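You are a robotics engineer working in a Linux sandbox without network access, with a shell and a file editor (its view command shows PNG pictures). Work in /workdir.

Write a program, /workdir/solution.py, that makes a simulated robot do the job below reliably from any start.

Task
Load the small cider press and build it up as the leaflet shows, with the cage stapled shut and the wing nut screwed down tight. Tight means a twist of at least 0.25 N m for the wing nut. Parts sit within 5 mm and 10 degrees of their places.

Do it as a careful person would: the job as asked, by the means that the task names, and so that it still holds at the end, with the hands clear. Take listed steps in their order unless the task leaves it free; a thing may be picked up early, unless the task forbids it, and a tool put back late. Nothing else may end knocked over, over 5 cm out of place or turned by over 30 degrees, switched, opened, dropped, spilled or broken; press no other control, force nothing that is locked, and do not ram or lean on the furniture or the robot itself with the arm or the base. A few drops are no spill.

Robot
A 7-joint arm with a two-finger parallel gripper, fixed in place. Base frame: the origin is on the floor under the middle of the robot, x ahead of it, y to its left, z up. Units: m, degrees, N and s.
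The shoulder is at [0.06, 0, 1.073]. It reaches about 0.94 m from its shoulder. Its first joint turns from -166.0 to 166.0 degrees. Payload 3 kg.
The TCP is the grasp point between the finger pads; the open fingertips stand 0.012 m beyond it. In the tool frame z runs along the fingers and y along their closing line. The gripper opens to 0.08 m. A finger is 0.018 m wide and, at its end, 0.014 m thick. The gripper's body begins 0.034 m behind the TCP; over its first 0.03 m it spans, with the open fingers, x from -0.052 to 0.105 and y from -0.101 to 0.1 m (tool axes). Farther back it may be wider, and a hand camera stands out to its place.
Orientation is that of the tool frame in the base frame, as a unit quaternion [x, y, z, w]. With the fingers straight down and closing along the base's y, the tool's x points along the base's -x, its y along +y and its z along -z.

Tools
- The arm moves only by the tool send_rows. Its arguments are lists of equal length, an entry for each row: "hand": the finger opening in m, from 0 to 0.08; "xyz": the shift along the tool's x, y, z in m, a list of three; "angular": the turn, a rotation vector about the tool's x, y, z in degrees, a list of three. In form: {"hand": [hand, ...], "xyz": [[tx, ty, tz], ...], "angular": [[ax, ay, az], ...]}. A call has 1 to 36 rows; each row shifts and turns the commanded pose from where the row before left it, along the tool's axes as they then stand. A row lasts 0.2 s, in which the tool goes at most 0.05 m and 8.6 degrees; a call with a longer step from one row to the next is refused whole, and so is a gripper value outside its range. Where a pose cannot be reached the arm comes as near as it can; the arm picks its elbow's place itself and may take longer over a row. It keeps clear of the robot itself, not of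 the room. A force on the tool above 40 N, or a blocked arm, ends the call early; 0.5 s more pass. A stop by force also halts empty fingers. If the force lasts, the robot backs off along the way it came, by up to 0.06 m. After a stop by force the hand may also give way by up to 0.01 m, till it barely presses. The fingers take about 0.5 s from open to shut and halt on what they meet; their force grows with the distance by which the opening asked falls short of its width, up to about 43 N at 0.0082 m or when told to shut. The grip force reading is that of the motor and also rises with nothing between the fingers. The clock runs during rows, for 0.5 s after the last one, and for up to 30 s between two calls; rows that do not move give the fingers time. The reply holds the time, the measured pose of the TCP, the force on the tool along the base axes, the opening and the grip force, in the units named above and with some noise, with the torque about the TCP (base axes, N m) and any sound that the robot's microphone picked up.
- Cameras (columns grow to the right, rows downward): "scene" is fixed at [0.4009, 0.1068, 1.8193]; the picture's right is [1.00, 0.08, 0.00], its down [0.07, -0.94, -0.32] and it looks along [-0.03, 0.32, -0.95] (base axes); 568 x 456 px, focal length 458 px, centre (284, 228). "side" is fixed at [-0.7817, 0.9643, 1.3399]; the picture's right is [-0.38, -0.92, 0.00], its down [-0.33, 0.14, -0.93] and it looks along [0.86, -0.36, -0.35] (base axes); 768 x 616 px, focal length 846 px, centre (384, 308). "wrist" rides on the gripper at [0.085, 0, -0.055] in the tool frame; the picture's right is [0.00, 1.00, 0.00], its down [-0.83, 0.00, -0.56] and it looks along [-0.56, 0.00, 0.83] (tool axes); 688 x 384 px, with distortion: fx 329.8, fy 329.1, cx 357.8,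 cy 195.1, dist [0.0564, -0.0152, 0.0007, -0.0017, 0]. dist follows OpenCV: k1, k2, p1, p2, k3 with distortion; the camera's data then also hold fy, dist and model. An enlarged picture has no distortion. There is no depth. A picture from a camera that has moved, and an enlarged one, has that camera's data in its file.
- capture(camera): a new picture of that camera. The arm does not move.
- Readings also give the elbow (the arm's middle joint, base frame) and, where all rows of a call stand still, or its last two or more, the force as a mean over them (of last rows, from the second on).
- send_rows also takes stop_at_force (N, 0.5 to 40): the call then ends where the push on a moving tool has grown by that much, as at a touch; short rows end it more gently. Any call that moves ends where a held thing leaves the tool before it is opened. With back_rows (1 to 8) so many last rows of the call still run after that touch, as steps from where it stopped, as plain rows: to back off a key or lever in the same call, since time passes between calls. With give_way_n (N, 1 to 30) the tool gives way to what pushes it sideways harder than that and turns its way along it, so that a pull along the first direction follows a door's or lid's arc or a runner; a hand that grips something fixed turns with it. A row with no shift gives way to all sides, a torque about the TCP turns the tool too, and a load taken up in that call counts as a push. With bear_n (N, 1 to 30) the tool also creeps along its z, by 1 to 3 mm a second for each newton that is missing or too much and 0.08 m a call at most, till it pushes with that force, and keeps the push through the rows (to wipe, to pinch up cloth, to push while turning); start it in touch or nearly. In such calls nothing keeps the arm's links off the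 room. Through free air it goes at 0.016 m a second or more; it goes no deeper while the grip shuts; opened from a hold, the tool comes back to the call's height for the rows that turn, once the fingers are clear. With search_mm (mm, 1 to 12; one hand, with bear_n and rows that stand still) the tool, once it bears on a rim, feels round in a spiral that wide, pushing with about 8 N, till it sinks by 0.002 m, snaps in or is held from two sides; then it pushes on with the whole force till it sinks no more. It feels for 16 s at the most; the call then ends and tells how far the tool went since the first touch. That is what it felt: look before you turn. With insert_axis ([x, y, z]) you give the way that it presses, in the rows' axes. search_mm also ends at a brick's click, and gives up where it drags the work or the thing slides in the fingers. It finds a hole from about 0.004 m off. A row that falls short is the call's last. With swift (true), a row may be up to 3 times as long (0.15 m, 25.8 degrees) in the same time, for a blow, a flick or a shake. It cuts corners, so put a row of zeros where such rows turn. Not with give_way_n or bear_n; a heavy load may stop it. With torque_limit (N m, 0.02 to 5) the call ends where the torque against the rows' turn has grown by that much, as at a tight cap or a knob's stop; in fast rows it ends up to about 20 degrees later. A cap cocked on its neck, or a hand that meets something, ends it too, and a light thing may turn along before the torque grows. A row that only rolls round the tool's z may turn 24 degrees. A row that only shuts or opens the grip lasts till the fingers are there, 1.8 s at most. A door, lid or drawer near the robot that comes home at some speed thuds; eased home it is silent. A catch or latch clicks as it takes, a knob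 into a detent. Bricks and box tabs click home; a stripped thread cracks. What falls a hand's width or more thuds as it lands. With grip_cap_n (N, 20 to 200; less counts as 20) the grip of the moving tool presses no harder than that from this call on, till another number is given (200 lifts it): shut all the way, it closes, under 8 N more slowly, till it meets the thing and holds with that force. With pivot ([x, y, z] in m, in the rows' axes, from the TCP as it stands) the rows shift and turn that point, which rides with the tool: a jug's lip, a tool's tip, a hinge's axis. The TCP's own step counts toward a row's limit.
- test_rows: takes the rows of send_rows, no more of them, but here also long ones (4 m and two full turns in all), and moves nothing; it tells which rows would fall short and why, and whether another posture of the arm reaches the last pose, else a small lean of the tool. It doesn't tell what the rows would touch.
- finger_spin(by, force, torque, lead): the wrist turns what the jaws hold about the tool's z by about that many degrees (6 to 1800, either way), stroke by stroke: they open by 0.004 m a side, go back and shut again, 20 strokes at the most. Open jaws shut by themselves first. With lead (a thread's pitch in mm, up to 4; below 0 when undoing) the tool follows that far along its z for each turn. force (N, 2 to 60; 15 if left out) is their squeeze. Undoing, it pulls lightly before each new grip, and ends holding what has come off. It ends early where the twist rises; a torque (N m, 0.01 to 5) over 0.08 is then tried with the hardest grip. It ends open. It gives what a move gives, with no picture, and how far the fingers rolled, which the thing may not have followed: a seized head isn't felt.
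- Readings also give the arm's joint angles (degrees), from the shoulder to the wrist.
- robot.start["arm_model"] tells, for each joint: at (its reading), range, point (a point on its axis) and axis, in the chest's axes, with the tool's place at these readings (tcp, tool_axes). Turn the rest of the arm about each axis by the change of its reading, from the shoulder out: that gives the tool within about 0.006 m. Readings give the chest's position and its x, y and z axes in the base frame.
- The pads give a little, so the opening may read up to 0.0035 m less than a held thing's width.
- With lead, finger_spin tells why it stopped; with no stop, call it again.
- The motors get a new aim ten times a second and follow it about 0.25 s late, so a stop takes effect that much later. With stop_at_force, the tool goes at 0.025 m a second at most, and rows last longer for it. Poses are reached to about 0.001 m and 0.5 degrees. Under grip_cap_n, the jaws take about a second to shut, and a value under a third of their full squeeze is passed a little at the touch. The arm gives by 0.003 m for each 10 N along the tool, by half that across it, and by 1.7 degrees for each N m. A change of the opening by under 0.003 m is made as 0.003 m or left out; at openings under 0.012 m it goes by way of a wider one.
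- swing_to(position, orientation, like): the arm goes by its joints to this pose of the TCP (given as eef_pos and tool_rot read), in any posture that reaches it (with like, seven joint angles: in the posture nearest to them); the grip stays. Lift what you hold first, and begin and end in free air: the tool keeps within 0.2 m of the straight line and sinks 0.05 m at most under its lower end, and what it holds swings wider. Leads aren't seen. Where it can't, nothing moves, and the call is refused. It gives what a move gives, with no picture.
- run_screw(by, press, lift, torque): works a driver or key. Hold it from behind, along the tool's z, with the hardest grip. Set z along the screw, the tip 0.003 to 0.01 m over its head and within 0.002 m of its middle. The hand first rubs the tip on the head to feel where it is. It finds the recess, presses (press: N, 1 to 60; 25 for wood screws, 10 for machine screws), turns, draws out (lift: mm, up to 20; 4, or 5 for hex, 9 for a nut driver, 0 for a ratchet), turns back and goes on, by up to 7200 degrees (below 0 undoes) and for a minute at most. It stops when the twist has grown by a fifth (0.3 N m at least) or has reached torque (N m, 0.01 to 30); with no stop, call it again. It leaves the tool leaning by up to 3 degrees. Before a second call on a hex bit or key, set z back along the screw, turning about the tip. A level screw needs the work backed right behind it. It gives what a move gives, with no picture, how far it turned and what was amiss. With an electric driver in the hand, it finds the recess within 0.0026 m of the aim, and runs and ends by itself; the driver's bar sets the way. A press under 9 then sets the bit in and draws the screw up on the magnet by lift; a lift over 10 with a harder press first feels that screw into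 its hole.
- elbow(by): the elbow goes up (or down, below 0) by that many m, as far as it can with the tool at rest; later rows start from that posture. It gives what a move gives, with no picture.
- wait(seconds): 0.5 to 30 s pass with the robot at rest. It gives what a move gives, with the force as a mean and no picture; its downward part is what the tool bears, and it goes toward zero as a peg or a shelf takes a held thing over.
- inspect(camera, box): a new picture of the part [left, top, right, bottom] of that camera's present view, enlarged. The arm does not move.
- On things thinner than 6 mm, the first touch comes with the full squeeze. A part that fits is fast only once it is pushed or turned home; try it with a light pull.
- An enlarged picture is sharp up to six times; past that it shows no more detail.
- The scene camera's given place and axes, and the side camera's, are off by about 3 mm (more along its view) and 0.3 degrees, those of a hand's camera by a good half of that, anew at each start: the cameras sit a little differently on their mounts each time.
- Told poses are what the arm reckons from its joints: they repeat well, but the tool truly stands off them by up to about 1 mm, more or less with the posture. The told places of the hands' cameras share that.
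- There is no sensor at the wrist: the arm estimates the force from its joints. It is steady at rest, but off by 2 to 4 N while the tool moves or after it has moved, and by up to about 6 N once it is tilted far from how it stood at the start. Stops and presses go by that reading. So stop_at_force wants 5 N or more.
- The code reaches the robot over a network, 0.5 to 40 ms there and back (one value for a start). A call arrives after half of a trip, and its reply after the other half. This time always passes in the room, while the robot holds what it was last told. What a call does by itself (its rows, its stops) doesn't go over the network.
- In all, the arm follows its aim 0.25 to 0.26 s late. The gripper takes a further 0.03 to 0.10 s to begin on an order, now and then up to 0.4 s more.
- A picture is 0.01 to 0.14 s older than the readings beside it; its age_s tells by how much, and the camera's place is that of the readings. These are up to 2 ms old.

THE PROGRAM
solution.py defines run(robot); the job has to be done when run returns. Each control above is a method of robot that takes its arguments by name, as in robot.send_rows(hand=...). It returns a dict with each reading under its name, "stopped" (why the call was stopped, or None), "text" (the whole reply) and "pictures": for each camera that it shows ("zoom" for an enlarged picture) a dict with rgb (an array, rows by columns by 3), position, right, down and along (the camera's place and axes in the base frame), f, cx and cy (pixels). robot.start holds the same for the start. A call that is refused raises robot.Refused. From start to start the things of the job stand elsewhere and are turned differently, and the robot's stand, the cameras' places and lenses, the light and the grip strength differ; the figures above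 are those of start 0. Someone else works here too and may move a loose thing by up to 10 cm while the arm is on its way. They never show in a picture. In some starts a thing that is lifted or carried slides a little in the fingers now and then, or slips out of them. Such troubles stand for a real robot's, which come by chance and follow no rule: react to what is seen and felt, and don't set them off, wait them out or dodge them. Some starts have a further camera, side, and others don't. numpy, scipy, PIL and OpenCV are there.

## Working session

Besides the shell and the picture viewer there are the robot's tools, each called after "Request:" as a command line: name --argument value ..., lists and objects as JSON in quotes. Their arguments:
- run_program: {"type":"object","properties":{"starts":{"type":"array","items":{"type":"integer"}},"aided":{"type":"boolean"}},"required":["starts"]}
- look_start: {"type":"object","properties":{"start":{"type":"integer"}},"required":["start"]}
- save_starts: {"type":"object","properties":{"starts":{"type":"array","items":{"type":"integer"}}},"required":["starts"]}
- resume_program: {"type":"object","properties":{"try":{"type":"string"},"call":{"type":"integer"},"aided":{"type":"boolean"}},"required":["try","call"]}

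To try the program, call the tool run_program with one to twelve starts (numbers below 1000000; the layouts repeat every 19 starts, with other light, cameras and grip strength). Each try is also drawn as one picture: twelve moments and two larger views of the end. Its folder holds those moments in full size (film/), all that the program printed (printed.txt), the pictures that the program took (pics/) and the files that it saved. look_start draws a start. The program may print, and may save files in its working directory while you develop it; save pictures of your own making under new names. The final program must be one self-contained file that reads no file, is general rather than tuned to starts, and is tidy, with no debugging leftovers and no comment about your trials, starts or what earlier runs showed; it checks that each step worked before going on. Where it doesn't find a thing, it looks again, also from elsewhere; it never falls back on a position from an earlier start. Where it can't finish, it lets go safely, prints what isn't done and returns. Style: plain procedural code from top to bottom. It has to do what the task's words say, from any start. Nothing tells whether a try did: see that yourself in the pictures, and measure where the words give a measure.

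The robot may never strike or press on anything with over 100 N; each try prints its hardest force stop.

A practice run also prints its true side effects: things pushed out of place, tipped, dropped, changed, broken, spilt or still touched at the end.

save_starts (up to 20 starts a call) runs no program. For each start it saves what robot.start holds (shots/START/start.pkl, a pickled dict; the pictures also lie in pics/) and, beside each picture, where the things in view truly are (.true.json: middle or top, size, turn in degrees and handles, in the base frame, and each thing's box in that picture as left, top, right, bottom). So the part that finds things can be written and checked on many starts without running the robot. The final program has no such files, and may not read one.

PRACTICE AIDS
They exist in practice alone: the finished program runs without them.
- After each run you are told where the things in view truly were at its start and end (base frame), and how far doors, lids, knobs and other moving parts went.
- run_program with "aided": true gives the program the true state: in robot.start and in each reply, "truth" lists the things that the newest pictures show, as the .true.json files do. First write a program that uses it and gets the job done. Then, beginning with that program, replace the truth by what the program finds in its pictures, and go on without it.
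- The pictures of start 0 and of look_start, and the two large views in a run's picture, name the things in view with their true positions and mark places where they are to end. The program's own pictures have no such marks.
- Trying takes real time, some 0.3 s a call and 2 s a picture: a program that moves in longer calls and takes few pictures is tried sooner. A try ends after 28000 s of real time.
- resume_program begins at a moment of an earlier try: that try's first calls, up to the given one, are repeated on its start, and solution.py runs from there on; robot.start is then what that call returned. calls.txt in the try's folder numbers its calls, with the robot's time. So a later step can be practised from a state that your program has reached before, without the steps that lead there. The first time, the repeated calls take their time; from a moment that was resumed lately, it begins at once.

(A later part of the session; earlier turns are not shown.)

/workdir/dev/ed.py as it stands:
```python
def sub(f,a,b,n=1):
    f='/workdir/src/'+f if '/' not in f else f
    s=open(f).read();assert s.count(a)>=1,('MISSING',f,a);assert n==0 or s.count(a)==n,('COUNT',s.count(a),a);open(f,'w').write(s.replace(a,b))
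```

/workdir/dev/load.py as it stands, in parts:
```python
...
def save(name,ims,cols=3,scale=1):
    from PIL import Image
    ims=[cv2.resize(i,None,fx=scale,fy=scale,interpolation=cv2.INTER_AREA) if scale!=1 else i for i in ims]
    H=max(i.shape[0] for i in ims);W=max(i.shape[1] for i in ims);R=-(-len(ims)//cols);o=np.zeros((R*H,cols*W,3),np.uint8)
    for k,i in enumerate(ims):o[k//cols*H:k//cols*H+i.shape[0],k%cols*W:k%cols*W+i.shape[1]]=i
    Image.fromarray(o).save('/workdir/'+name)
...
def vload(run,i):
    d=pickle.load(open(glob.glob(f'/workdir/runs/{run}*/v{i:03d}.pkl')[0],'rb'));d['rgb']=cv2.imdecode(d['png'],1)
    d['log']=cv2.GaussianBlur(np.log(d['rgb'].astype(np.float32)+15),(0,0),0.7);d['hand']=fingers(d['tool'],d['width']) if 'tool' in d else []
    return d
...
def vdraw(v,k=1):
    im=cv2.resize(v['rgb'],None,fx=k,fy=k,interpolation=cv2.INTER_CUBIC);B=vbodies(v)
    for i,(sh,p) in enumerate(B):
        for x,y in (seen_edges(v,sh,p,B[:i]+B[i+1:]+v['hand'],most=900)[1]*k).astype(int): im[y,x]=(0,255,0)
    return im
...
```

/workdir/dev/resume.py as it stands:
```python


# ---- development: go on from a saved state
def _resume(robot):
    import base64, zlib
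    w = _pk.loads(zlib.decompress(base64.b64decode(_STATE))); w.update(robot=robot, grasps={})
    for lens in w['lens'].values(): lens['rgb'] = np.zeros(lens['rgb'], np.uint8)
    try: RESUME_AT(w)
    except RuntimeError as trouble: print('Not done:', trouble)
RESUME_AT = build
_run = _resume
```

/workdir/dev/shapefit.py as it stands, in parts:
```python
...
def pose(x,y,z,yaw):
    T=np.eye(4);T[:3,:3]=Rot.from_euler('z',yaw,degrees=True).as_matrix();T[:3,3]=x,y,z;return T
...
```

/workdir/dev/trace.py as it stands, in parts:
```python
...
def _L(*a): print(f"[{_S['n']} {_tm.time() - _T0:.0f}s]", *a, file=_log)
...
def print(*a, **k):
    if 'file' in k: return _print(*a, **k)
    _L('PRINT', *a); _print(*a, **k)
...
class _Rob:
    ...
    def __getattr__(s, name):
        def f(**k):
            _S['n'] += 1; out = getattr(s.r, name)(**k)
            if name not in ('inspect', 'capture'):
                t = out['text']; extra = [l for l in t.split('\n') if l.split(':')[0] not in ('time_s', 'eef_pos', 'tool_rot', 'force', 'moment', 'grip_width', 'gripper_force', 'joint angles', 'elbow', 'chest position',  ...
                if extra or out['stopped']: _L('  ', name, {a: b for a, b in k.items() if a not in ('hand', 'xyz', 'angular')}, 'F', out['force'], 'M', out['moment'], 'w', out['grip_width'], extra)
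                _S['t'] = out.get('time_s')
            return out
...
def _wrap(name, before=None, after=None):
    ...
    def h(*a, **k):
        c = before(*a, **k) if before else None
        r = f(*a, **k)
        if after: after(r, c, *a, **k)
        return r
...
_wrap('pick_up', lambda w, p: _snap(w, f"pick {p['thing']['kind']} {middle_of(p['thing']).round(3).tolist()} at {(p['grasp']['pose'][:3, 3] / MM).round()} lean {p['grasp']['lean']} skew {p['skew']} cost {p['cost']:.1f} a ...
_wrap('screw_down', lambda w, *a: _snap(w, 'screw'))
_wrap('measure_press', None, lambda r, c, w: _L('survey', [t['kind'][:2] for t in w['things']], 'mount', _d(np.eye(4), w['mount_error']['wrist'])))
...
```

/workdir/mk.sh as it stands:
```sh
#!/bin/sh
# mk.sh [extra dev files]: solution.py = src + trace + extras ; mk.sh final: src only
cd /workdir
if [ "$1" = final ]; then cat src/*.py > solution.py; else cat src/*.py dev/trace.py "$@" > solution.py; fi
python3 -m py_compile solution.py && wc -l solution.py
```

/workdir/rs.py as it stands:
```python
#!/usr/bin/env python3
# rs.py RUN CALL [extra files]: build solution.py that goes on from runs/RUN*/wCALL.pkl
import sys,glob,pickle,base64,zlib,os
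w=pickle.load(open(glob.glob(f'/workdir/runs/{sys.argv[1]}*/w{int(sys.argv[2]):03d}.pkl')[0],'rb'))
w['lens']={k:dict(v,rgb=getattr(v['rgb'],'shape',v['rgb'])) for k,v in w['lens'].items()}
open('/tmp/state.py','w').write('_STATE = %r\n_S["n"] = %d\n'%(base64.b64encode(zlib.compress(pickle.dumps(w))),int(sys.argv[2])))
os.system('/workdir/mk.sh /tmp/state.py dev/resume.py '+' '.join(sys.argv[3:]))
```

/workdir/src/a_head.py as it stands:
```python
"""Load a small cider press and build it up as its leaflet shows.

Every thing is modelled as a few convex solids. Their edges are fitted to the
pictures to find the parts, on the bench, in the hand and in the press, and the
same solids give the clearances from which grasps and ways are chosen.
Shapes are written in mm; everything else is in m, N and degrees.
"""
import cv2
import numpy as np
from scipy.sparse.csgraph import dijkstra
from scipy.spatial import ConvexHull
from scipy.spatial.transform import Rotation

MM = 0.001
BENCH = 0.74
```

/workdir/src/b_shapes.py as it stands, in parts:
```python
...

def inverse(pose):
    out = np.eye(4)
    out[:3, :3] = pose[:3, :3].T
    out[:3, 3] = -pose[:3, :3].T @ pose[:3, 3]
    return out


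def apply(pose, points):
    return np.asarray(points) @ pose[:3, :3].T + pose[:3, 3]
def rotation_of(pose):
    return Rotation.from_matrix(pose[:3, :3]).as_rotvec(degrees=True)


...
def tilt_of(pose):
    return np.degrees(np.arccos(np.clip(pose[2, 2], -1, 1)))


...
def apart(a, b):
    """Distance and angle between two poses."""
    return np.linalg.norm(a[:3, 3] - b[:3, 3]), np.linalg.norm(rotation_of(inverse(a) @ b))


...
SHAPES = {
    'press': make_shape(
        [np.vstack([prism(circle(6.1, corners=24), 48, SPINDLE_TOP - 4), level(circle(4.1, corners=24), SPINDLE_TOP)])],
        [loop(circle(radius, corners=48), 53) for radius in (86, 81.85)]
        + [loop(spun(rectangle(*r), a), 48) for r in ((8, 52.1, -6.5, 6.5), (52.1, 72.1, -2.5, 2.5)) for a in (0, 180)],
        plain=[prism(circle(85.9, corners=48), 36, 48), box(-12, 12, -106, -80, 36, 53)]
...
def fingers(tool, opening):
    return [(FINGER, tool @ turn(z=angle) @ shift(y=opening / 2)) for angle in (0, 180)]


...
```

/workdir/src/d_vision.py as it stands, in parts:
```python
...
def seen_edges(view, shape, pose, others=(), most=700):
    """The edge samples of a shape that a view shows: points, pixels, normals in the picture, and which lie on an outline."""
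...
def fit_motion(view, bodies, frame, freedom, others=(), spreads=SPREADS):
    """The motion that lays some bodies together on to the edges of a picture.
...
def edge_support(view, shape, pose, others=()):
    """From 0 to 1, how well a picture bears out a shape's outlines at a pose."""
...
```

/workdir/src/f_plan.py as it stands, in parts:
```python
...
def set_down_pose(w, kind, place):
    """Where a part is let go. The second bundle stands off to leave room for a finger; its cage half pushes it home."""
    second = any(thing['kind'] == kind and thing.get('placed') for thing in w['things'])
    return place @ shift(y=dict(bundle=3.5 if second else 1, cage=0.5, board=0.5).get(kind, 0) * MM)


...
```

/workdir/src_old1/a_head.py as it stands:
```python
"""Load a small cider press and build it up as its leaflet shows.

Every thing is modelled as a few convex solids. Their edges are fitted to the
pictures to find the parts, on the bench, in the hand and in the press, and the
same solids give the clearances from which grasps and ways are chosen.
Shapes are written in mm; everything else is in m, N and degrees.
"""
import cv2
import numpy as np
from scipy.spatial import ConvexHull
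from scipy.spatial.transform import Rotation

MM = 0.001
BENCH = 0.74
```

Request:
run_program --starts '[1,13]'

```text
start 1: the program ran to its end; ended at 311 s after 191 calls; force stops 0; side effects: none; picture: runs/013_start1/film.png
truly, at the start (base frame, m): pulp bundle middle [0.225, 0.404, 0.771], turned -103.0 degrees; cage half middle [0.422, 0.578, 0.786], turned -115.0 degrees; cage staple middle [0.242, 0.671, 0.767], turned -34.0 degrees; half-moon board middle [0.19, 0.557, 0.758], turned 147.0 degrees; press block middle [0.024, 0.582, 0.75], turned -25.0 degrees; pulp bundle middle [0.622, 0.013, 0.771], turned 94.0 degrees; cage half middle [0.638, 0.357, 0.786], turned 105.0 degrees; cage staple middle [0.274, 0.717, 0.767], turned -34.0 degrees; half-moon board middle [0.383, 0.268, 0.758], turned 79.0 degrees; press block middle [0.818, 0.196, 0.75], turned 74.0 degrees; pressure plate middle [0.438, 0.121, 0.75], turned 20.0 degrees; wing nut middle [0.546, 0.167, 0.755], turned 75.0 degrees
truly, at the end (base frame, m): pulp bundle middle [0.449, 0.445, 0.815], turned -44.0 degrees; cage half middle [0.45, 0.447, 0.832], turned -46.0 degrees; cage staple middle [0.371, 0.48, 0.872], turned -51.0 degrees; half-moon board middle [0.403, 0.403, 0.864], turned 135.0 degrees; press block middle [0.024, 0.582, 0.75], turned -25.0 degrees; pulp bundle middle [0.402, 0.402, 0.815], turned 136.0 degrees; cage half middle [0.4, 0.402, 0.83], turned 135.0 degrees; cage staple middle [0.476, 0.371, 0.876], turned -54.0 degrees; half-moon board middle [0.448, 0.444, 0.864], turned -50.0 degrees; press block middle [0.818, 0.196, 0.75], turned 74.0 degrees; pressure plate middle [0.438, 0.121, 0.75], turned 20.0 degrees; wing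 nut middle [0.546, 0.167, 0.755], turned 75.0 degrees; leaflet middle [0.704, 0.634, 0.873], turned -47.0 degrees; staple block middle [0.258, 0.694, 0.753], turned -34.0 degrees
bundle down [-0.5  0.   0.5] -0.6 None [ 1.3 -0.6  2.9]
bundle True [ 0.   0.7 -0. ] 0.8
bundle down [-0.7 -0.4 -0.4] 0.2 None [0.4 0.2 3.1]
bundle True [-0.4  4.7  0. ] -0.4
cage down [0.5 0.4 0.3] 0.2 None [-2.2 -2.6  4.9]
cage True [0.1 0.6 0. ] -0.2
cage down [ 7.8 -0.5 -7. ] 10.5 stopped in row 5: the force on the tool changed by as much as was asked; the commanded pose now lies on the row's line, as far along as the tool got [ 1.9  1.3 -1.6]
cage True [ 1.2  4.7 -0. ] -3.5
staple down [ 1.   0.  -7.5] 7.6 stopped in row 10: the force on the tool changed by as much as was asked; the commanded pose now lies on the row's line, as far along as the tool got [-0.1  0.4  0.7]
staple True [-0.3  2.2  0. ] -3.8
staple down [  3.2   0.6 -23. ] 23.2 stopped in row 4: the force on the tool changed by as much as was asked; the commanded pose now lies on the row's line, as far along as the tool got [-1.3 -0.7 -0.3]
staple True [-0.7 -2.4  0. ] 6.3
board down [-0.1 -0.9 -0. ] -0.0 None [-0.6 -1.3  4.8]
board True [0.6 0.1 0. ] -0.6
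board down [ 1.7  0.4 -5. ] 5.2 stopped in row 15: the force on the tool changed by as much as was asked; the commanded pose now lies on the row's line, as far along as the tool got [-1.8 -0.1 -0.6]
board True [ 2.1 -5.1 -0. ] -33.8
Not done: no plan

start 13: the program ran to its end; ended at 299 s after 191 calls; force stops 1, the hardest at 43 N; side effects: none; picture: runs/013_start13/film.png
truly, at the start (base frame, m): pulp bundle middle [0.187, 0.453, 0.771], turned -153.0 degrees; cage half middle [0.475, 0.581, 0.786], turned 167.0 degrees; cage staple middle [0.209, 0.668, 0.767], turned -28.0 degrees; half-moon board middle [0.265, 0.564, 0.758], turned 82.0 degrees; press block middle [0.039, 0.604, 0.75], turned -94.0 degrees; pulp bundle middle [0.237, 0.384, 0.771], turned 43.0 degrees; cage half middle [0.591, 0.437, 0.786], turned -156.0 degrees; cage staple middle [0.235, 0.718, 0.767], turned -28.0 degrees; half-moon board middle [0.394, 0.282, 0.758], turned 105.0 degrees; press block middle [0.613, 0.206, 0.75], turned -65.0 degrees; pressure plate middle [0.625, 0.034, 0.75], turned 119.0 degrees; wing nut middle [0.444, 0.131, 0.755], turned 124.0 degrees
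truly, at the end (base frame, m): pulp bundle middle [0.367, 0.437, 0.815], turned 135.0 degrees; cage half middle [0.364, 0.435, 0.83], turned 135.0 degrees; cage staple middle [0.334, 0.513, 0.871], turned -46.0 degrees; half-moon board middle [0.365, 0.438, 0.864], turned 135.0 degrees; press block middle [0.039, 0.604, 0.75], turned -94.0 degrees; pulp bundle middle [0.412, 0.483, 0.815], turned -45.0 degrees; cage half middle [0.412, 0.484, 0.83], turned -45.0 degrees; cage staple middle [0.442, 0.407, 0.871], turned -47.0 degrees; half-moon board middle [0.407, 0.484, 0.864], turned -38.0 degrees; press block middle [0.613, 0.206, 0.75], turned -65.0 degrees; pressure plate middle [0.625, 0.034, 0.75], turned 119.0 degrees; wing nut middle [0.444, 0.131, 0.755], turned 124.0 degrees; leaflet middle [0.662, 0.669, 0.873], turned -45.0 degrees; staple block middle [0.222, 0.693, 0.753], turned -28.0 degrees
bundle down [-0.2  0.3  0.3] -0.4 None [-1.4  0.3  0.2]
bundle True [0.2 0.7 0. ] -0.1
bundle down [ 0.   0.7 -0.4] 0.4 None [ 1.1 -1.   2.3]
bundle True [0.1 4.8 0. ] 0.0
cage down [ 0.3 -0.1  0.6] -0.2 None [-2.2 -1.3  6.5]
cage True [0.5 0.5 0. ] 0.0
cage down [ 1.3  0.3 -1.1] 1.7 stopped in row 7: the force on the tool changed by as much as was asked; the commanded pose now lies on the row's line, as far along as the tool got [-2.8  0.8 -2.4]
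cage True [-0.1  0.4  0. ] 0.6
staple down [ 0.3 -0.6 -2.3] 2.3 stopped in row 11: the force on the tool changed by as much as was asked; the commanded pose now lies on the row's line, as far along as the tool got [-1.3  0.8  0.7]
staple True [ 0.9 -0.7  0. ] 0.1
staple down [ 0.2  1.  -1.9] 1.9 None [0.3 1.  5.8]
staple True [ 0.2 -0.5  0. ] -1.1
board down [-0.8 -0.1 -0.6] 0.4 stopped in row 15: the force on the tool changed by as much as was asked; the commanded pose now lies on the row's line, as far along as the tool got [0.1 1.3 1.1]
board True [1.1 0.7 0. ] 0.2
board down [  9.5   1.8 -31.1] 34.4 stopped in row 4: the force on the tool passed its limit at 43 N (the readings are from after the stop); the commanded pose is now the measured one [0.5 0.5 0.2]
board True [-0.1 -7.2  0. ] 16.6
Not done: no plan
```

```bash
cd /workdir && grep -v "^.*refit.*0\.[789]" runs/013_start1/log.txt | sed 's/stopped in row \([0-9]*\)[^]]*far along as the tool got/STOP\1/' | cut -c1-170 | sed -n '20,75p'
```

```text
[76 165s] PRINT cage down [0.5 0.4 0.3] 0.2 None [-2.2 -2.6  4.9]
[80 169s] press v19 [-0.4  0.3  0. ] [ 0.  0. -0.]
[80 169s] PRINT cage True [0.1 0.6 0. ] -0.2
[80 173s] == pick cage [0.421, 0.577, 0.786] at [38. 48. 86.] lean 45 skew 0 cost 3.4 aside [0. 0. 0.] t 138.7
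[90 187s] hold v22 True [0.3 0.1 0.1] [-0.4 -1.6 -3. ] 0.72 w 0.01
[92 199s] hold v23 True [ 1.8 -0.1 -1.2] [-0.4 -0.4  1.1] 0.76 w 0.0097
[92 199s] press v23 [ 0.1 -0.2 -0. ] [0. 0. 0.]
[96 206s]    send_rows {'stop_at_force': 8} F [1.9, 1.3, -1.6] M [-0.02, -0.01, 0.01] w 0.0097 ["STOP5"]
[96 206s] PRINT cage down [ 7.8 -0.5 -7. ] 10.5 STOP5 [ 1.9  1.3 -1.6]
[100 211s] press v24 [ 0.2  0.3 -0. ] [ 0.  0. -0.]
[100 212s] PRINT cage True [ 1.2  4.7 -0. ] -3.5
[100 212s] == pick staple [0.274, 0.716, 0.767] at [ 0.  0. 16.] lean 9 skew 0 cost 0.2 aside [0. 0. 0.] t 171.1
[102 216s]    elbow {'by': 0.15} F [-1.0, -0.5, -0.7] M [0.01, 0.01, 0.13] w 0.0127 ['out of reach, approached as far as the arm can: row 1']
[113 227s] hold v27 True [0.  0.3 0. ] [-0.1 -0.6 -0.4] 0.88 w 0.028
[115 234s] hold v28 True [ 0.9 -0.  -1. ] [-0.1  0.9  0.1] 0.88 w 0.028
[115 235s] press v28 [-0.2 -0.4 -0. ] [-0. -0.  0.]
[120 244s]    send_rows {'stop_at_force': 8} F [-0.1, 0.4, 0.7] M [-0.04, 0.02, 0.14] w 0.028 ["STOP10"]
[120 244s] PRINT staple down [ 1.   0.  -7.5] 7.6 STOP10 [-0.1  0.4  0.7]
[124 250s] press v29 [ 0.1 -0.2 -0. ] [ 0. -0. -0.]
[124 250s] refit v29 staple True [0.4 1.8 0. ] [ 0.  -0.   1.2] 0.61
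[124 250s] PRINT staple True [-0.3  2.2  0. ] -3.8
[124 250s] == pick staple [0.242, 0.67, 0.767] at [ 0.  0. 16.] lean 9 skew 0 cost 0.3 aside [0. 0. 0.] t 202.4
[136 267s] hold v32 True [ 0.7  0.4 -1.2] [-0.2 -0.3  0.6] 0.94 w 0.028
[138 272s] hold v33 True [ 0.1 -0.  -0.2] [ 0.1  1.  -0.1] 0.89 w 0.028
[138 272s] press v33 [ 0.2 -0.2 -0. ] [-0. -0.  0.]
[143 280s]    send_rows {'stop_at_force': 8} F [-1.3, -0.7, -0.3] M [0.06, 0.01, 0.08] w 0.028 ["STOP4"]
[143 280s] PRINT staple down [  3.2   0.6 -23. ] 23.2 STOP4 [-1.3 -0.7 -0.3]
[147 286s] press v34 [-0.   0.2 -0. ] [-0. -0. -0.]
[147 286s] refit v34 staple True [0.1 2.1 0. ] [ 0.  -0.  10.4] 0.51
[147 286s] PRINT staple True [-0.7 -2.4  0. ] 6.3
[147 292s] == pick board [0.19, 0.556, 0.758] at [19. 25. 32.] lean 17 skew 0 cost 1.8 aside [0. 0. 0.] t 231.4
[158 309s] hold v37 True [-0.5  0.4  0.9] [-0.4  0.8 -0.2] 0.88 w 0.0135
[160 317s] hold v38 True [ 0.9 -0.  -1. ] [ 0.5 -1.   0.2] 0.88 w 0.0135
[160 317s] press v38 [0.4 0.1 0. ] [-0.  0.  0.]
[165 329s] PRINT board down [-0.1 -0.9 -0. ] -0.0 None [-0.6 -1.3  4.8]
[169 333s] press v39 [-0.1  0.5  0. ] [-0. -0. -0.]
[169 333s] PRINT board True [0.6 0.1 0. ] -0.6
[169 336s] == pick board [0.383, 0.268, 0.758] at [-19.  25.  32.] lean 17 skew 0 cost 3.8 aside [0. 0. 0.] t 270.1
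[180 354s] hold v42 True [-0.6  0.4  0.8] [0.6 0.6 0.3] 0.89 w 0.0135
[183 370s] hold v43 True [ 0.8 -0.  -0.9] [-0.8 -0.5 -0.3] 0.9 w 0.0135
[183 370s] press v43 [ 0.  -0.1  0. ] [-0.  0.  0.]
[187 382s]    send_rows {'stop_at_force': 8} F [-1.8, -0.1, -0.6] M [-0.07, 0.15, 0.07] w 0.0135 ["STOP15"]
[187 382s] PRINT board down [ 1.7  0.4 -5. ] 5.2 STOP15 [-1.8 -0.1 -0.6]
[191 387s] press v44 [ 0.  -0.1  0. ] [-0. -0. -0.]
[191 387s] PRINT board True [ 2.1 -5.1 -0. ] -33.8
[191 395s] PRINT Not done: no plan
[191 395s] end 310.8
```

```bash
cd /workdir && grep "v[0-9]\|==" runs/013_start13/log.txt | cut -c1-170 | tail -18
```

```text
[149 282s] press v34 [ 0.4  0.2 -0. ] [-0.  0. -0.]
[149 282s] refit v34 staple True [-0.1 -1.   0. ] [ 0.   0.  -0.3] 0.77
[149 288s] == pick board [0.266, 0.564, 0.758] at [19. 25. 32.] lean 17 skew 0 cost 1.9 aside [0. 0. 0.] t 232.7
[152 295s] refit v35 board True [-0.4  0.9  0. ] [-0.  0. -0.] 0.88
[154 296s] refit v36 board True [-0.   0.1  0. ] [-0.   0.   0.1] 0.88
[159 303s] hold v37 True [-0.1  0.   0.3] [-0.2 -0.  -0.2] 0.86 w 0.0133
[161 310s] hold v38 True [ 0.6  0.  -0.4] [ 0.3 -0.3  0.1] 0.87 w 0.0133
[161 310s] press v38 [-0.  -0.5 -0. ] [0. 0. 0.]
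[170 324s] press v39 [-0.  -0.2  0. ] [ 0. -0.  0.]
[170 324s] refit v39 board True [ 0.8 -0.1  0. ] [-0.  0.  0.] 0.8
[170 327s] == pick board [0.394, 0.282, 0.758] at [19. 25. 32.] lean 17 skew 0 cost 3.0 aside [0. 0. 0.] t 267.9
[173 332s] refit v40 board True [-0.6 -0.   0. ] [-0.  -0.  -0.5] 0.9
[175 334s] refit v41 board True [-0.   0.3  0. ] [-0.   0.  -0.1] 0.87
[180 340s] hold v42 True [ 0.5 -0.1  0.1] [-0.3 -1.4 -0.3] 0.82 w 0.0133
[182 352s] hold v43 True [-0.3 -0.  -0.6] [0.5 1.1 0.4] 0.88 w 0.0133
[182 352s] press v43 [-0.   0.1  0. ] [-0.  0. -0.]
[191 373s] press v44 [ 0.1 -0.1  0. ] [ 0.  0. -0.]
[191 373s] refit v44 board True [-0.2 -8.3  0. ] [-0.  0.  2.] 0.48
```

```bash
cd /workdir && python3 - <<'E'
exec(open('/workdir/dev/load.py').read())
save('a.png',[vdraw(vload('013_start1/../013_start1',i)) if 0 else vdraw(vload(r,i)) for r,i in (('013_start1/',23),('013_start1/',24),('013_start1/',28),('013_start1/',43),('013_start1/',44),('013_start13',43))] if 0 else [],1) if 0 else None
def L(run,i):
    d=pickle.load(open(f'/workdir/runs/{run}/v{i:03d}.pkl','rb'));d['rgb']=cv2.imdecode(d['png'],1);d['hand']=fingers(d['tool'],d['width']);return d
save('a.png',[vdraw(L(r,i)) for r,i in (('013_start1',23),('013_start1',24),('013_start1',28),('013_start1',43),('013_start1',44),('013_start13',43))],2)
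print('ok')
E
sed -i "s#glob.glob(f'/workdir/runs/{run}\*/v{i:03d}.pkl')\[0\]#sorted(glob.glob(f'/workdir/runs/{run}*/v{i:03d}.pkl'))[0]#" dev/load.py; sed -i "s#glob.glob(f'/workdir/runs/{sys.argv\[1\]}\*/w{int(sys.argv\[2\]):03d}.pkl')\[0\]#sorted(glob.glob(f'/workdir/runs/{sys.argv[1]}*/w{int(sys.argv[2]):03d}.pkl'),key=len)[0]#" rs.py; sed -i "s#sorted(glob.glob(f'/workdir/runs/{run}\*/v{i:03d}.pkl'))#sorted(glob.glob(f'/workdir/runs/{run}*/v{i:03d}.pkl'),key=len)#" dev/load.py; grep -n "glob.glob" rs.py dev/load.py | cut -c1-140
```

```text
ok
rs.py:4:w=pickle.load(open(sorted(glob.glob(f'/workdir/runs/{sys.argv[1]}*/w{int(sys.argv[2]):03d}.pkl'),key=len)[0],'rb'))
dev/load.py:2:for _f in sorted(glob.glob('/workdir/src/*.py')): exec(compile(open(_f).read(),_f,'exec'))
dev/load.py:16:    f=sorted(glob.glob(f'/workdir/runs/*_start{s}/views.pkl'))[-1];d=pickle.load(open(f,'rb'))
dev/load.py:37:    d=pickle.load(open(sorted(glob.glob(f'/workdir/runs/{run}*/v{i:03d}.pkl'),key=len)[0],'rb'));d['rgb']=cv2.imdecode(d['png
```

View /workdir/a.png

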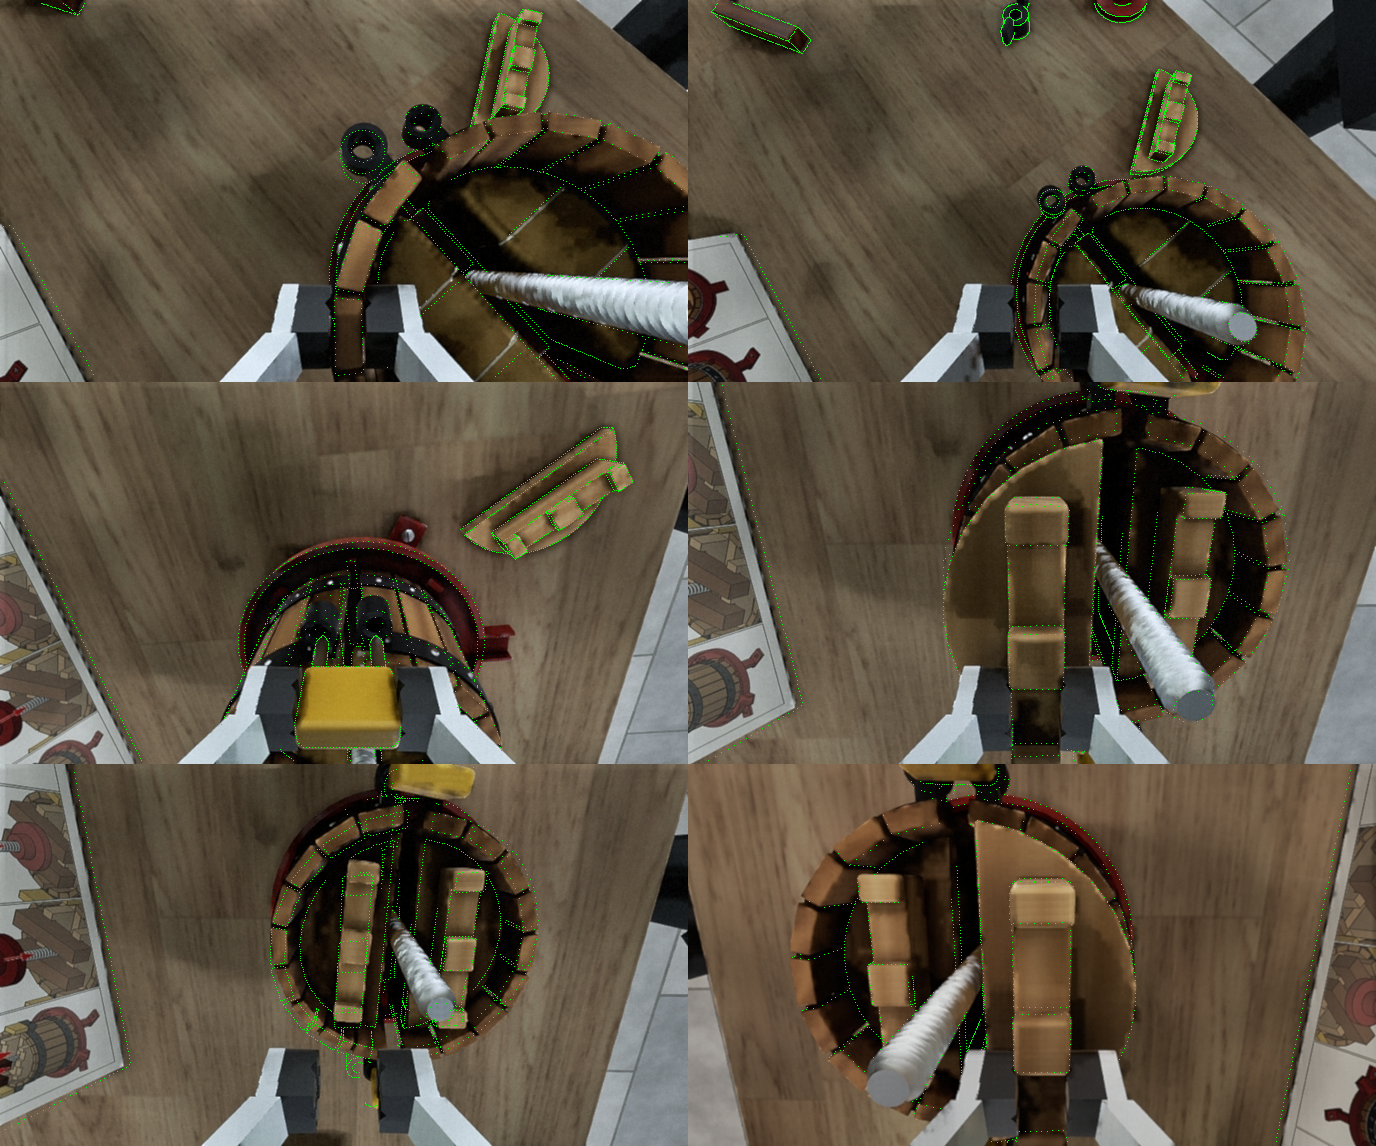

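```bash
cd /workdir && sed 's/; the commanded pose now lies[^]]*far along as the tool got//' runs/013_start13/log.txt | cut -c1-230 | tail -12; tail -22 runs/013_start13/calls.txt | cut -c1-200
```

```text
[182 352s] hold v43 True [-0.3 -0.  -0.6] [0.5 1.1 0.4] 0.88 w 0.0133
[182 352s] press v43 [-0.   0.1  0. ] [-0.  0. -0.]
[187 364s]    send_rows {'stop_at_force': 8} F [0.5, 0.5, 0.2] M [0.05, 0.23, 0.06] w 0.0136 ['stops so far: 1, the hardest at 43 N', 'stopped in row 4: the force on the tool passed its limit at 43 N (the readings are from after t
[187 364s] PRINT board down [  9.5   1.8 -31.1] 34.4 stopped in row 4: the force on the tool passed its limit at 43 N (the readings are from after the stop); the commanded pose is now the measured one [0.5 0.5 0.2]
[188 368s]    send_rows {} F [0.7, 0.2, -0.7] M [0.02, 0.26, 0.06] w 0.0176 ['stops so far: 1, the hardest at 43 N']
[189 371s]    send_rows {'stop_at_force': 15} F [-0.2, 1.5, -1.8] M [-0.2, 0.23, 0.1] w 0.0175 ['stops so far: 1, the hardest at 43 N']
[190 372s]    send_rows {} F [-0.6, -0.3, -0.2] M [-0.08, 0.18, 0.04] w 0.0175 ['stops so far: 1, the hardest at 43 N']
[191 373s] press v44 [ 0.1 -0.1  0. ] [ 0.  0. -0.]
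[191 373s] refit v44 board True [-0.2 -8.3  0. ] [-0.  0.  2.] 0.48
[191 373s] PRINT board True [-0.1 -7.2  0. ] 16.6
[191 378s] PRINT Not done: no plan
[191 378s] end 298.6
170 267.9 s inspect
171 273.3 s send_rows
172 274.0 s send_rows
173 274.0 s inspect
174 275.8 s send_rows
175 275.8 s inspect
176 278.1 s send_rows
177 279.0 s send_rows
178 280.0 s send_rows
179 281.9 s send_rows
180 281.9 s inspect
181 289.2 s send_rows
182 289.2 s inspect
183 290.7 s send_rows
184 291.7 s send_rows
185 292.6 s send_rows
186 293.5 s send_rows
187 294.8 s send_rows
188 296.0 s send_rows
189 297.5 s send_rows
190 298.6 s send_rows
191 298.7 s inspect
```

```bash
cd /workdir && python3 - <<'E'
s=open('dev/trace.py').read()
s=s.replace("""                if extra or out['stopped']: _L('  ', name, {a: b for a, b in k.items() if a not in ('hand', 'xyz', 'angular')}, 'F', out['force'], 'M', out['moment'], 'w', out['grip_width'], extra)""",
"""                extra = [l.split('; the commanded')[0][:150] for l in extra if not l.startswith('stops so far')]
                if extra: _L('  !', name, {a: b for a, b in k.items() if a not in ('hand', 'xyz', 'angular')}, extra)""")
s=s.replace("_wrap('screw_down'","""_wrap('send', None, lambda r, c, w, poses, opening=None, **k: _L('  . %d rows' % len(poses), 'err', ((w['tool'] - poses[-1])[:3, 3] / MM).round(1), round(apart(w['tool'], poses[-1])[1], 1), 'z %.1f' % ((w['tool'][2, 3] - BENCH) / MM), 'F', w['force'], 'M', w['moment'], 'w', w['width'], 'q', w['joints'].round().astype(int)))
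_wrap('screw_down'""")
open('dev/trace.py','w').write(s)
E
./rs.py 013_start13 170
```

```text
1429 solution.py
```

Request:
resume_program --try "013_start13" --call 170

```text
start 13: the program ran to its end; ended at 300 s after 23 calls; force stops 1, the hardest at 43 N; side effects: none; picture: runs/014_start13/film.png
truly, at the start (base frame, m): pulp bundle middle [0.187, 0.453, 0.771], turned -153.0 degrees; cage half middle [0.475, 0.581, 0.786], turned 167.0 degrees; cage staple middle [0.209, 0.668, 0.767], turned -28.0 degrees; half-moon board middle [0.265, 0.564, 0.758], turned 82.0 degrees; press block middle [0.039, 0.604, 0.75], turned -94.0 degrees; pulp bundle middle [0.237, 0.384, 0.771], turned 43.0 degrees; cage half middle [0.591, 0.437, 0.786], turned -156.0 degrees; cage staple middle [0.235, 0.718, 0.767], turned -28.0 degrees; half-moon board middle [0.394, 0.282, 0.758], turned 105.0 degrees; press block middle [0.613, 0.206, 0.75], turned -65.0 degrees; pressure plate middle [0.625, 0.034, 0.75], turned 119.0 degrees; wing nut middle [0.444, 0.131, 0.755], turned 124.0 degrees
truly, at the end (base frame, m): pulp bundle middle [0.367, 0.437, 0.815], turned 135.0 degrees; cage half middle [0.364, 0.435, 0.83], turned 135.0 degrees; cage staple middle [0.334, 0.513, 0.871], turned -46.0 degrees; half-moon board middle [0.365, 0.438, 0.864], turned 135.0 degrees; press block middle [0.039, 0.604, 0.75], turned -94.0 degrees; pulp bundle middle [0.412, 0.483, 0.815], turned -45.0 degrees; cage half middle [0.412, 0.483, 0.83], turned -45.0 degrees; cage staple middle [0.442, 0.407, 0.871], turned -48.0 degrees; half-moon board middle [0.414, 0.483, 0.894], turned -45.0 degrees; press block middle [0.613, 0.206, 0.75], turned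 -65.0 degrees; pressure plate middle [0.625, 0.034, 0.75], turned 119.0 degrees; wing nut middle [0.444, 0.131, 0.755], turned 124.0 degrees; leaflet middle [0.662, 0.669, 0.873], turned -45.0 degrees; staple block middle [0.222, 0.693, 0.753], turned -28.0 degrees
board down [  9.6   2.8 -31.9] 35.2 stopped in row 4: the force on the tool passed its limit at 43 N (the readings are from after the stop); the commanded pose is now the measured one [-1.4 -2.2  5. ]
board True [ 1.4 -4.6  0. ] 6.0
Not done: no plan
```

```bash
cd /workdir && cut -c1-200 runs/014_start13/log.txt
```

```text
[170 225s] == pick board [0.394, 0.282, 0.758] at [19. 25. 32.] lean 17 skew 0 cost 3.0 aside [0. 0. 0.] t None
[171 227s]   . 9 rows err [ 0.2 -0.5  0.4] 0.2 z 102.4 F [-0.5  0.1 -1.4] M [-0.07 -0.05  0.01] w 0.0183 q [ 22  14  23 139 -31  41 -35]
[172 228s]   . 1 rows err [-0.4 -1.3  0.2] 0.2 z 102.2 F [-0.25 -0.18 -1.29] M [-0.02 -0.04 -0.08] w 0.0283 q [ 22  14  23 140 -31  41 -35]
[173 229s] refit v1 board True [-0.6 -0.1  0. ] [ 0.  -0.  -0.5] 0.89
[174 230s]   . 5 rows err [-0.1 -1.   0.4] 0.2 z 60.4 F [-1.7  0.6  0.3] M [-0.1  -0.08  0.02] w 0.0283 q [ 24  21  20 138 -38  37 -29]
[175 231s] refit v2 board True [ 0.1  0.2 -0. ] [-0.   0.  -0.1] 0.89
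[176 232s]   . 8 rows err [ 0.  -1.   0.5] 0.3 z 32.5 F [-0.4  0.2 -0.1] M [-0.05  0.05  0.05] w 0.0283 q [ 25  25  18 136 -42  35 -26]
[177 233s]   . 2 rows err [ 0.2 -0.3  0.4] 0.2 z 32.4 F [-1.7  0.5 -0.6] M [-0.13 -0.2   0.12] w 0.0283 q [ 25  25  18 136 -41  35 -26]
[178 233s]   . 2 rows err [ 0.2 -0.2 -0.6] 0.3 z 31.4 F [-2.2  0.3 -1.7] M [-0.19 -0.36  0.16] w 0.0283 q [ 26  25  17 136 -42  35 -25]
[179 234s]   . 2 rows err [-0.2 -0.2  0.1] 0.4 z 32.1 F [-2.   0.3 -1.5] M [-0.16 -0.08  0.05] w 0.0283 q [ 25  25  17 137 -42  34 -25]
[180 235s]   . 1 rows err [-0.3 -0.2  0. ] 0.4 z 32.0 F [-1.97  0.31 -1.41] M [-0.18 -0.05  0.04] w 0.0133 q [ 25  25  17 137 -42  34 -26]
[181 237s]   . 7 rows err [-0.4 -0.3 -0.2] 0.1 z 64.8 F [-0.1  1.5 -2.5] M [-0.21 -0.01  0.  ] w 0.0133 q [ 24  20  20 138 -37  38 -30]
[182 238s] hold v3 True [0.5 0.  0.2] [-0.2 -1.  -0.3] 0.83 w 0.0133
[183 247s]   . 31 rows err [ 0.2 -0.2  0.5] 0.2 z 177.8 F [-0.1 -1.6 -0.6] M [ 0.2   0.18 -0.02] w 0.0133 q [ 30  20  19 118  20  44  78]
[184 247s] hold v4 True [ 0.5  0.1 -0.9] [ 0.7 -0.3  0.2] 0.85 w 0.0133
[184 247s] press v4 [-0.1 -0.   0. ] [-0.  0.  0.]
[185 250s]   . 4 rows err [1.7 1.  6.6] 0.8 z 168.3 F [1.  2.8 9.7] M [-0.2  -0.02 -0.03] w 0.0133 q [ 31  20  18 120  17  40  80]
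[186 252s]   . 2 rows err [1.9 1.8 6.1] 0.3 z 167.8 F [ 1.   4.2 18.7] M [-0.36 -0.22 -0.08] w 0.0133 q [ 31  20  18 119  18  41  80]
[187 254s]   . 2 rows err [1.3 0.8 6.5] 0.8 z 168.2 F [ 2.2  7.2 26.9] M [-0.12 -0.06  0.  ] w 0.0133 q [ 31  20  19 120  18  40  79]
[188 256s]   . 2 rows err [1.6 1.2 6. ] 0.4 z 167.7 F [ 4.1  8.  33.7] M [-0.09  0.12  0.01] w 0.0133 q [ 31  20  18 119  18  41  80]
[189 258s]   ! send_rows {'stop_at_force': 8} ['stopped in row 4: the force on the tool passed its limit at 43 N (the readings are from after the stop)']
[189 258s]   . 14 rows err [ 2.3  1.3 36.7] 0.2 z 164.8 F [-1.4 -2.2  5. ] M [0.03 0.11 0.  ] w 0.0136 q [ 31  21  18 119  18  41  80]
[189 258s] PRINT board down [  9.6   2.8 -31.9] 35.2 stopped in row 4: the force on the tool passed its limit at 43 N (the readings are from after the stop); the commanded pose is now the measured one
[190 261s]   . 1 rows err [ 0.  -0.1 -0.1] 0.2 z 164.7 F [-0.72 -0.53  0.95] M [0.12 0.24 0.01] w 0.0176 q [ 31  21  18 119  18  41  80]
[191 262s]   . 5 rows err [ 0.1 -0.2 -0.7] 0.2 z 189.1 F [-0.7 -1.  -0.4] M [0.08 0.18 0.01] w 0.0176 q [ 31  18  18 119  18  44  80]
[192 262s]   . 3 rows err [-0.1 -0.8 -0.3] 0.0 z 234.5 F [-1.9  0.5 -1.1] M [-0.07  0.03 -0.07] w 0.0176 q [ 30  14  19 118  18  49  82]
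[193 263s] press v5 [ 0.  -0.3  0. ] [0. 0. 0.]
[193 263s] refit v5 board True [ 1.4 -5.7  0. ] [ 0.  -0.  -5.2] 0.5
[193 263s] PRINT board True [ 1.4 -4.6  0. ] 6.0
[193 268s] PRINT Not done: no plan
[193 268s] end 300.3
```

```bash
cd /workdir && grep -n -A8 "^WAYS_IN" src/f_plan.py | head -12; python3 - <<'E'
exec(open('/workdir/dev/load.py').read())
np.set_printoptions(precision=4,suppress=True)
for i in (3,4,5):
    v=vload('014',i);print(i,v['tool'][:3,3],v['things'][0]['pose'][:3,3],tilt_of(v['things'][0]['pose']))
    for k,t in enumerate(v['things']):
        if t['kind'] in('board','cage'):print('  ',t['kind'],k in v['held'],t['pose'][:3,3],round(tilt_of(t['pose']),2),(inverse(t['in_hand'])[:3,3] if 'in_hand' in t else ''))
E
```

```text
13:WAYS_IN = dict(
14-    bundle=[(0, 6, 28), (0, 3, 14), (0, 0, 9)],
15-    cage=[(0, 9, 24), (0, 7, 16), (0, -1.5, 16), (0, 0, 15)],
16-    staple=[(0, 0, 30), (0, 0, 24)],
17-    board=[(0, 4, 42), (0, 0, 34)],
18-    block=[(0, 0, 16), (0, 0, 9)],
19-    plate=[(0, 0, 57), (0, 0, 51)],
20-    nut=[(0, 0, 14), (0, 0, 8)])
21-
3 [0.3941 0.3019 0.8047] [0.3886 0.4595 0.74  ] 5.770281764273435
   board False [0.3874 0.4598 0.8454] 5.84 [0.02   0.025  0.0314]
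   board True [0.4235 0.2901 0.74  ] 0.0 [0.0191 0.0251 0.032 ]
   cage False [0.3888 0.4599 0.7838] 5.77 [-0.0517  0.0325  0.0846]
   cage False [0.3879 0.4595 0.7838] 5.77 [-0.0008  0.061   0.0863]
4 [0.4239 0.4668 0.9181] [0.3886 0.4595 0.74  ] 5.770281764273435
   board False [0.3874 0.4598 0.8454] 5.84 [0.02   0.025  0.0314]
   board True [0.4235 0.2901 0.74  ] 0.0 [0.0197 0.025  0.032 ]
   cage False [0.3888 0.4599 0.7838] 5.77 [-0.0517  0.0325  0.0846]
   cage False [0.3879 0.4595 0.7838] 5.77 [-0.0008  0.061   0.0863]
5 [0.4234 0.4652 0.9744] [0.3885 0.4596 0.74  ] 17.193753874050703
   board False [0.3873 0.4598 0.8412] 17.22 [0.02   0.025  0.0314]
   board False [0.389  0.4601 0.8402] 18.98 [0.0199 0.025  0.031 ]
   cage False [0.3887 0.4599 0.782 ] 17.19 [-0.0517  0.0325  0.0846]
   cage False [0.3878 0.4596 0.782 ] 17.19 [-0.0008  0.061   0.0863]
```

```bash
cd /workdir && python3 - <<'E'
exec(open('dev/ed.py').read())
sub('b_shapes.py','''def inverse(pose):
    out = np.eye(4)
    out[:3, :3] = pose[:3, :3].T
    out[:3, 3] = -pose[:3, :3].T @ pose[:3, 3]
    return out


''','')
sub('a_head.py','import numpy as np\n','import numpy as np\nfrom numpy.linalg import inv as inverse\n')
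sub('f_plan.py','bundle=3.5 if second else 1, cage=0.5, board=0.5','bundle=1.5 if second else 0.5, board=0.5')
E
cat > dev/t11.py <<'E'
exec(open('/workdir/dev/load.py').read())
np.set_printoptions(precision=1,suppress=True,linewidth=200)
_ne=nearest_edges
def ne2(view, pixels, normals, spread):
    offsets = np.arange(-2.5 * spread - 2, 2.5 * spread + 2.01, 0.5)
    if 'lin' not in view: view['lin']=cv2.GaussianBlur(view['rgb'].astype(np.float32)+15,(0,0),.7)
    profile = 0
    for aside in (-1.5, 0, 1.5):
        places = (pixels + aside * normals[:, ::-1] * [-1, 1] - 0.5)[:, None] + offsets[:, None] * normals[:, None]
        profile = profile + cv2.remap(view['lin'], places.astype(np.float32), None, cv2.INTER_LINEAR, borderMode=cv2.BORDER_REPLICATE) / 3
    rise=profile[:, 2:] - profile[:, :-2]
    slope = np.linalg.norm(rise, axis=2)
    before, here, after = slope[:, :-2], slope[:, 1:-1], slope[:, 2:]
    offsets = offsets[2:-2] + 0.25 * (before - after) / np.minimum(before - 2 * here + after, -1e-6)
    peaks = np.linalg.norm(rise/profile[:,1:-1],axis=2)[:,1:-1] * ((here >= before) & (here > after))
    best = np.arange(len(pixels)), (peaks ** 2 / (peaks ** 2 + 0.15 ** 2) * np.exp(-0.5 * (offsets / spread) ** 2)).argmax(1)
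    return offsets[best] * (peaks[best] > 0), peaks[best] ** 2 / (peaks[best] ** 2 + 0.06 ** 2)
for run in ('013_start1','013_start13'):
  for i in range(5,44,5):
    out=''
    for f in (_ne,ne2):
        nearest_edges=f
        v0=vload(run,i+2);h=v0['things'][v0['held'][0]];sh=SHAPES[h['kind']]
        for k in (2,3):
            v=vload(run,i+k);p=v['tool']@h['in_hand']
            for _ in range(2):p=fit_motion(v,[(sh,p)],v['tool'],(5,.7,5,1.5,8,2))@p
            e=inverse(v['tool'])@p@inverse(h['in_hand']);out+=f"{e[:3,3]/MM}{rotation_of(e)}{edge_support(v,sh,p):.2f} "
        out+='\n         '
    print(h['kind'].ljust(8),out.rstrip())
E
export OMP_NUM_THREADS=1 OPENBLAS_NUM_THREADS=1; python3 dev/t11.py
```

```text
bundle   [-0.8 -0.1  0.7][0.1 0.8 0.5]0.87 [-0.6 -0.3  0.5][0.1 0.7 0.7]0.91 
         [-0.9 -0.1  0.8][0.2 0.8 0.6]0.86 [-0.7 -0.3  0.6][0.1 0.7 0.7]0.90
bundle   [-0.5  0.8  0.3][-0.8  1.1 -0.8]0.83 [-0.1  0.8 -0. ][-0.3  1.  -0.4]0.92 
         [-0.6  0.8  0.4][-0.8  1.3 -0.7]0.83 [-0.2  0.8  0.1][-0.3  1.  -0.5]0.91
cage     [-0.1 -0.5 -0.3][ 1.5  0.3 -1.4]0.80 [-0.2 -0.4 -0.4][ 1.4  0.2 -1.6]0.88 
         [-0.2 -0.5 -0.3][ 1.5  0.2 -1.4]0.80 [-0.3 -0.4 -0.4][ 1.4  0.2 -1.6]0.88
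cage     [0.2 0.1 0.1][ 0.   1.  -3.4]0.82 [ 2.3 -0.1 -1.4][-1.  -3.2 -1.8]0.75 
         [-0.   0.1  0.3][ 0.   1.2 -3.4]0.82 [ 2.4 -0.2 -1.4][-0.3 -2.7 -1. ]0.77
staple   [0.1 0.3 0. ][-0.1 -0.6 -0.4]0.89 [ 1.   0.2 -1. ][-0.2  0.3 -0.2]0.88 
         [ 0.2  0.3 -0. ][-0.1 -0.5 -0.3]0.89 [ 0.7  0.3 -0.8][-0.2  0.2 -0.3]0.88
staple   [ 0.8  0.4 -1.2][-0.2 -0.4  0.8]0.94 [ 0.8  0.3 -1.4][-0.2  0.8  0.5]0.89 
         [ 0.4  0.4 -1.1][-0.3 -0.   0.8]0.94 [ 0.6  0.3 -1.2][-0.2  0.5  0.6]0.89
board    [-0.5  0.4  0.9][-0.4  0.8 -0.2]0.87 [ 0.5  0.4 -0.1][ 0.1 -0.2 -0. ]0.88 
         [-0.5  0.4  0.8][-0.4  0.8 -0.2]0.88 [ 0.4  0.4 -0.1][ 0.1 -0.5 -0.1]0.87
board    [-0.6  0.4  0.8][0.7 0.6 0.3]0.89 [ 0.3  0.4 -0.1][-0.2  0.   0. ]0.90 
         [-0.6  0.4  0.9][0.5 0.6 0.3]0.90 [ 0.2  0.4 -0.1][-0.1 -0.1  0. ]0.89
bundle   [-0.9  0.   0.6][-0.7  1.  -0.8]0.87 [-0.7 -0.   0.5][-0.5  0.9 -0.6]0.89 
         [-0.9 -0.1  0.9][-1.7  1.4 -1.1]0.86 [-0.9 -0.   0.8][-0.8  1.1 -0.7]0.89
bundle   [-0.6 -0.2  0.5][0.6 0.9 1. ]0.86 [-0.6 -0.2  0.5][0.7 1.2 0.9]0.89 
         [-0.8 -0.2  0.6][0.6 1.  0.9]0.86 [-0.8 -0.2  0.7][0.7 1.2 0.9]0.89
cage     [ 0.3 -0.1  0.4][ 1.8  0.  -1.3]0.86 [ 0.2 -0.1  0.5][ 1.6 -0.  -1.6]0.86 
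         [ 0.2 -0.1  0.5][ 1.8 -0.1 -1.3]0.87 [ 0.2 -0.1  0.6][ 1.6 -0.1 -1.5]0.87
cage     [-0.   0.2  1. ][-3.   0.   2.4]0.84 [ 0.3 -0.2  0.4][-1.2 -3.3  2.6]0.69 
         [0.2 0.1 0.7][-3.1 -0.   2.3]0.83 [ 0.5 -0.1  0.4][-1.6 -3.   2.5]0.71
staple   [ 0.6  0.  -0.8][0.1 0.2 1.1]0.94 [ 1.4 -0.  -1.3][0.1 0.6 0.8]0.85 
         [ 0.8 -0.  -0.9][0.  0.3 1.4]0.94 [ 1.2 -0.  -1.2][0.1 0.5 0.9]0.86
staple   [ 1.2 -0.1 -0.8][-0.1 -0.1 -0.2]0.91 [ 1.  -0.1 -0.8][-0.3  1.2 -0.1]0.85 
         [ 0.9 -0.1 -0.7][-0.1  0.1 -0.2]0.90 [ 0.9 -0.1 -0.7][-0.3  1.1 -0.2]0.85
board    [-0.1  0.   0.3][-0.3 -0.  -0.2]0.86 [ 0.5  0.  -0.1][ 0.1 -0.3 -0.1]0.87 
         [-0.1  0.   0.4][-0.2 -0.  -0.2]0.86 [0.4 0.  0.1][ 0.  -0.4 -0.2]0.87
board    [ 0.6 -0.2  0. ][-0.3 -1.6 -0.3]0.82 [ 0.1 -0.2 -0.3][ 0.3 -0.   0.1]0.89 
         [ 0.7 -0.2 -0.2][-0.2 -1.7 -0.2]0.82 [-0.1 -0.2 -0. ][ 0.1 -0.   0.1]0.89
```

```bash
cd /workdir && cat > dev/t12.py <<'E'
exec(open('/workdir/dev/load.py').read())
np.set_printoptions(precision=1,suppress=True,linewidth=200)
ims=[]
for run,box in (('013_start1',(270,80,470,384)),('013_start13',(250,80,450,384))):
    v0=vload(run,22);h=v0['things'][v0['held'][0]];sh=SHAPES['cage']
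    for k in (22,23):
        v=vload(run,k);p=v['tool']@h['in_hand']
        for _ in range(2):p=fit_motion(v,[(sh,p)],v['tool'],(5,.7,5,1.5,8,2))@p
        im=cv2.resize(v['rgb'],None,fx=2,fy=2,interpolation=cv2.INTER_CUBIC);im=(255*(im/255)**.6).astype(np.uint8)
        for x,y in (seen_edges(v,sh,p,v['hand'],most=1500)[1]*2).astype(int): im[y,x]=(0,255,0)
        ims.append(im[2*box[1]:2*box[3],2*box[0]:2*box[2]])
save('a.png',ims,4);print('ok')
E
python3 dev/t12.py
```

```text
ok
```

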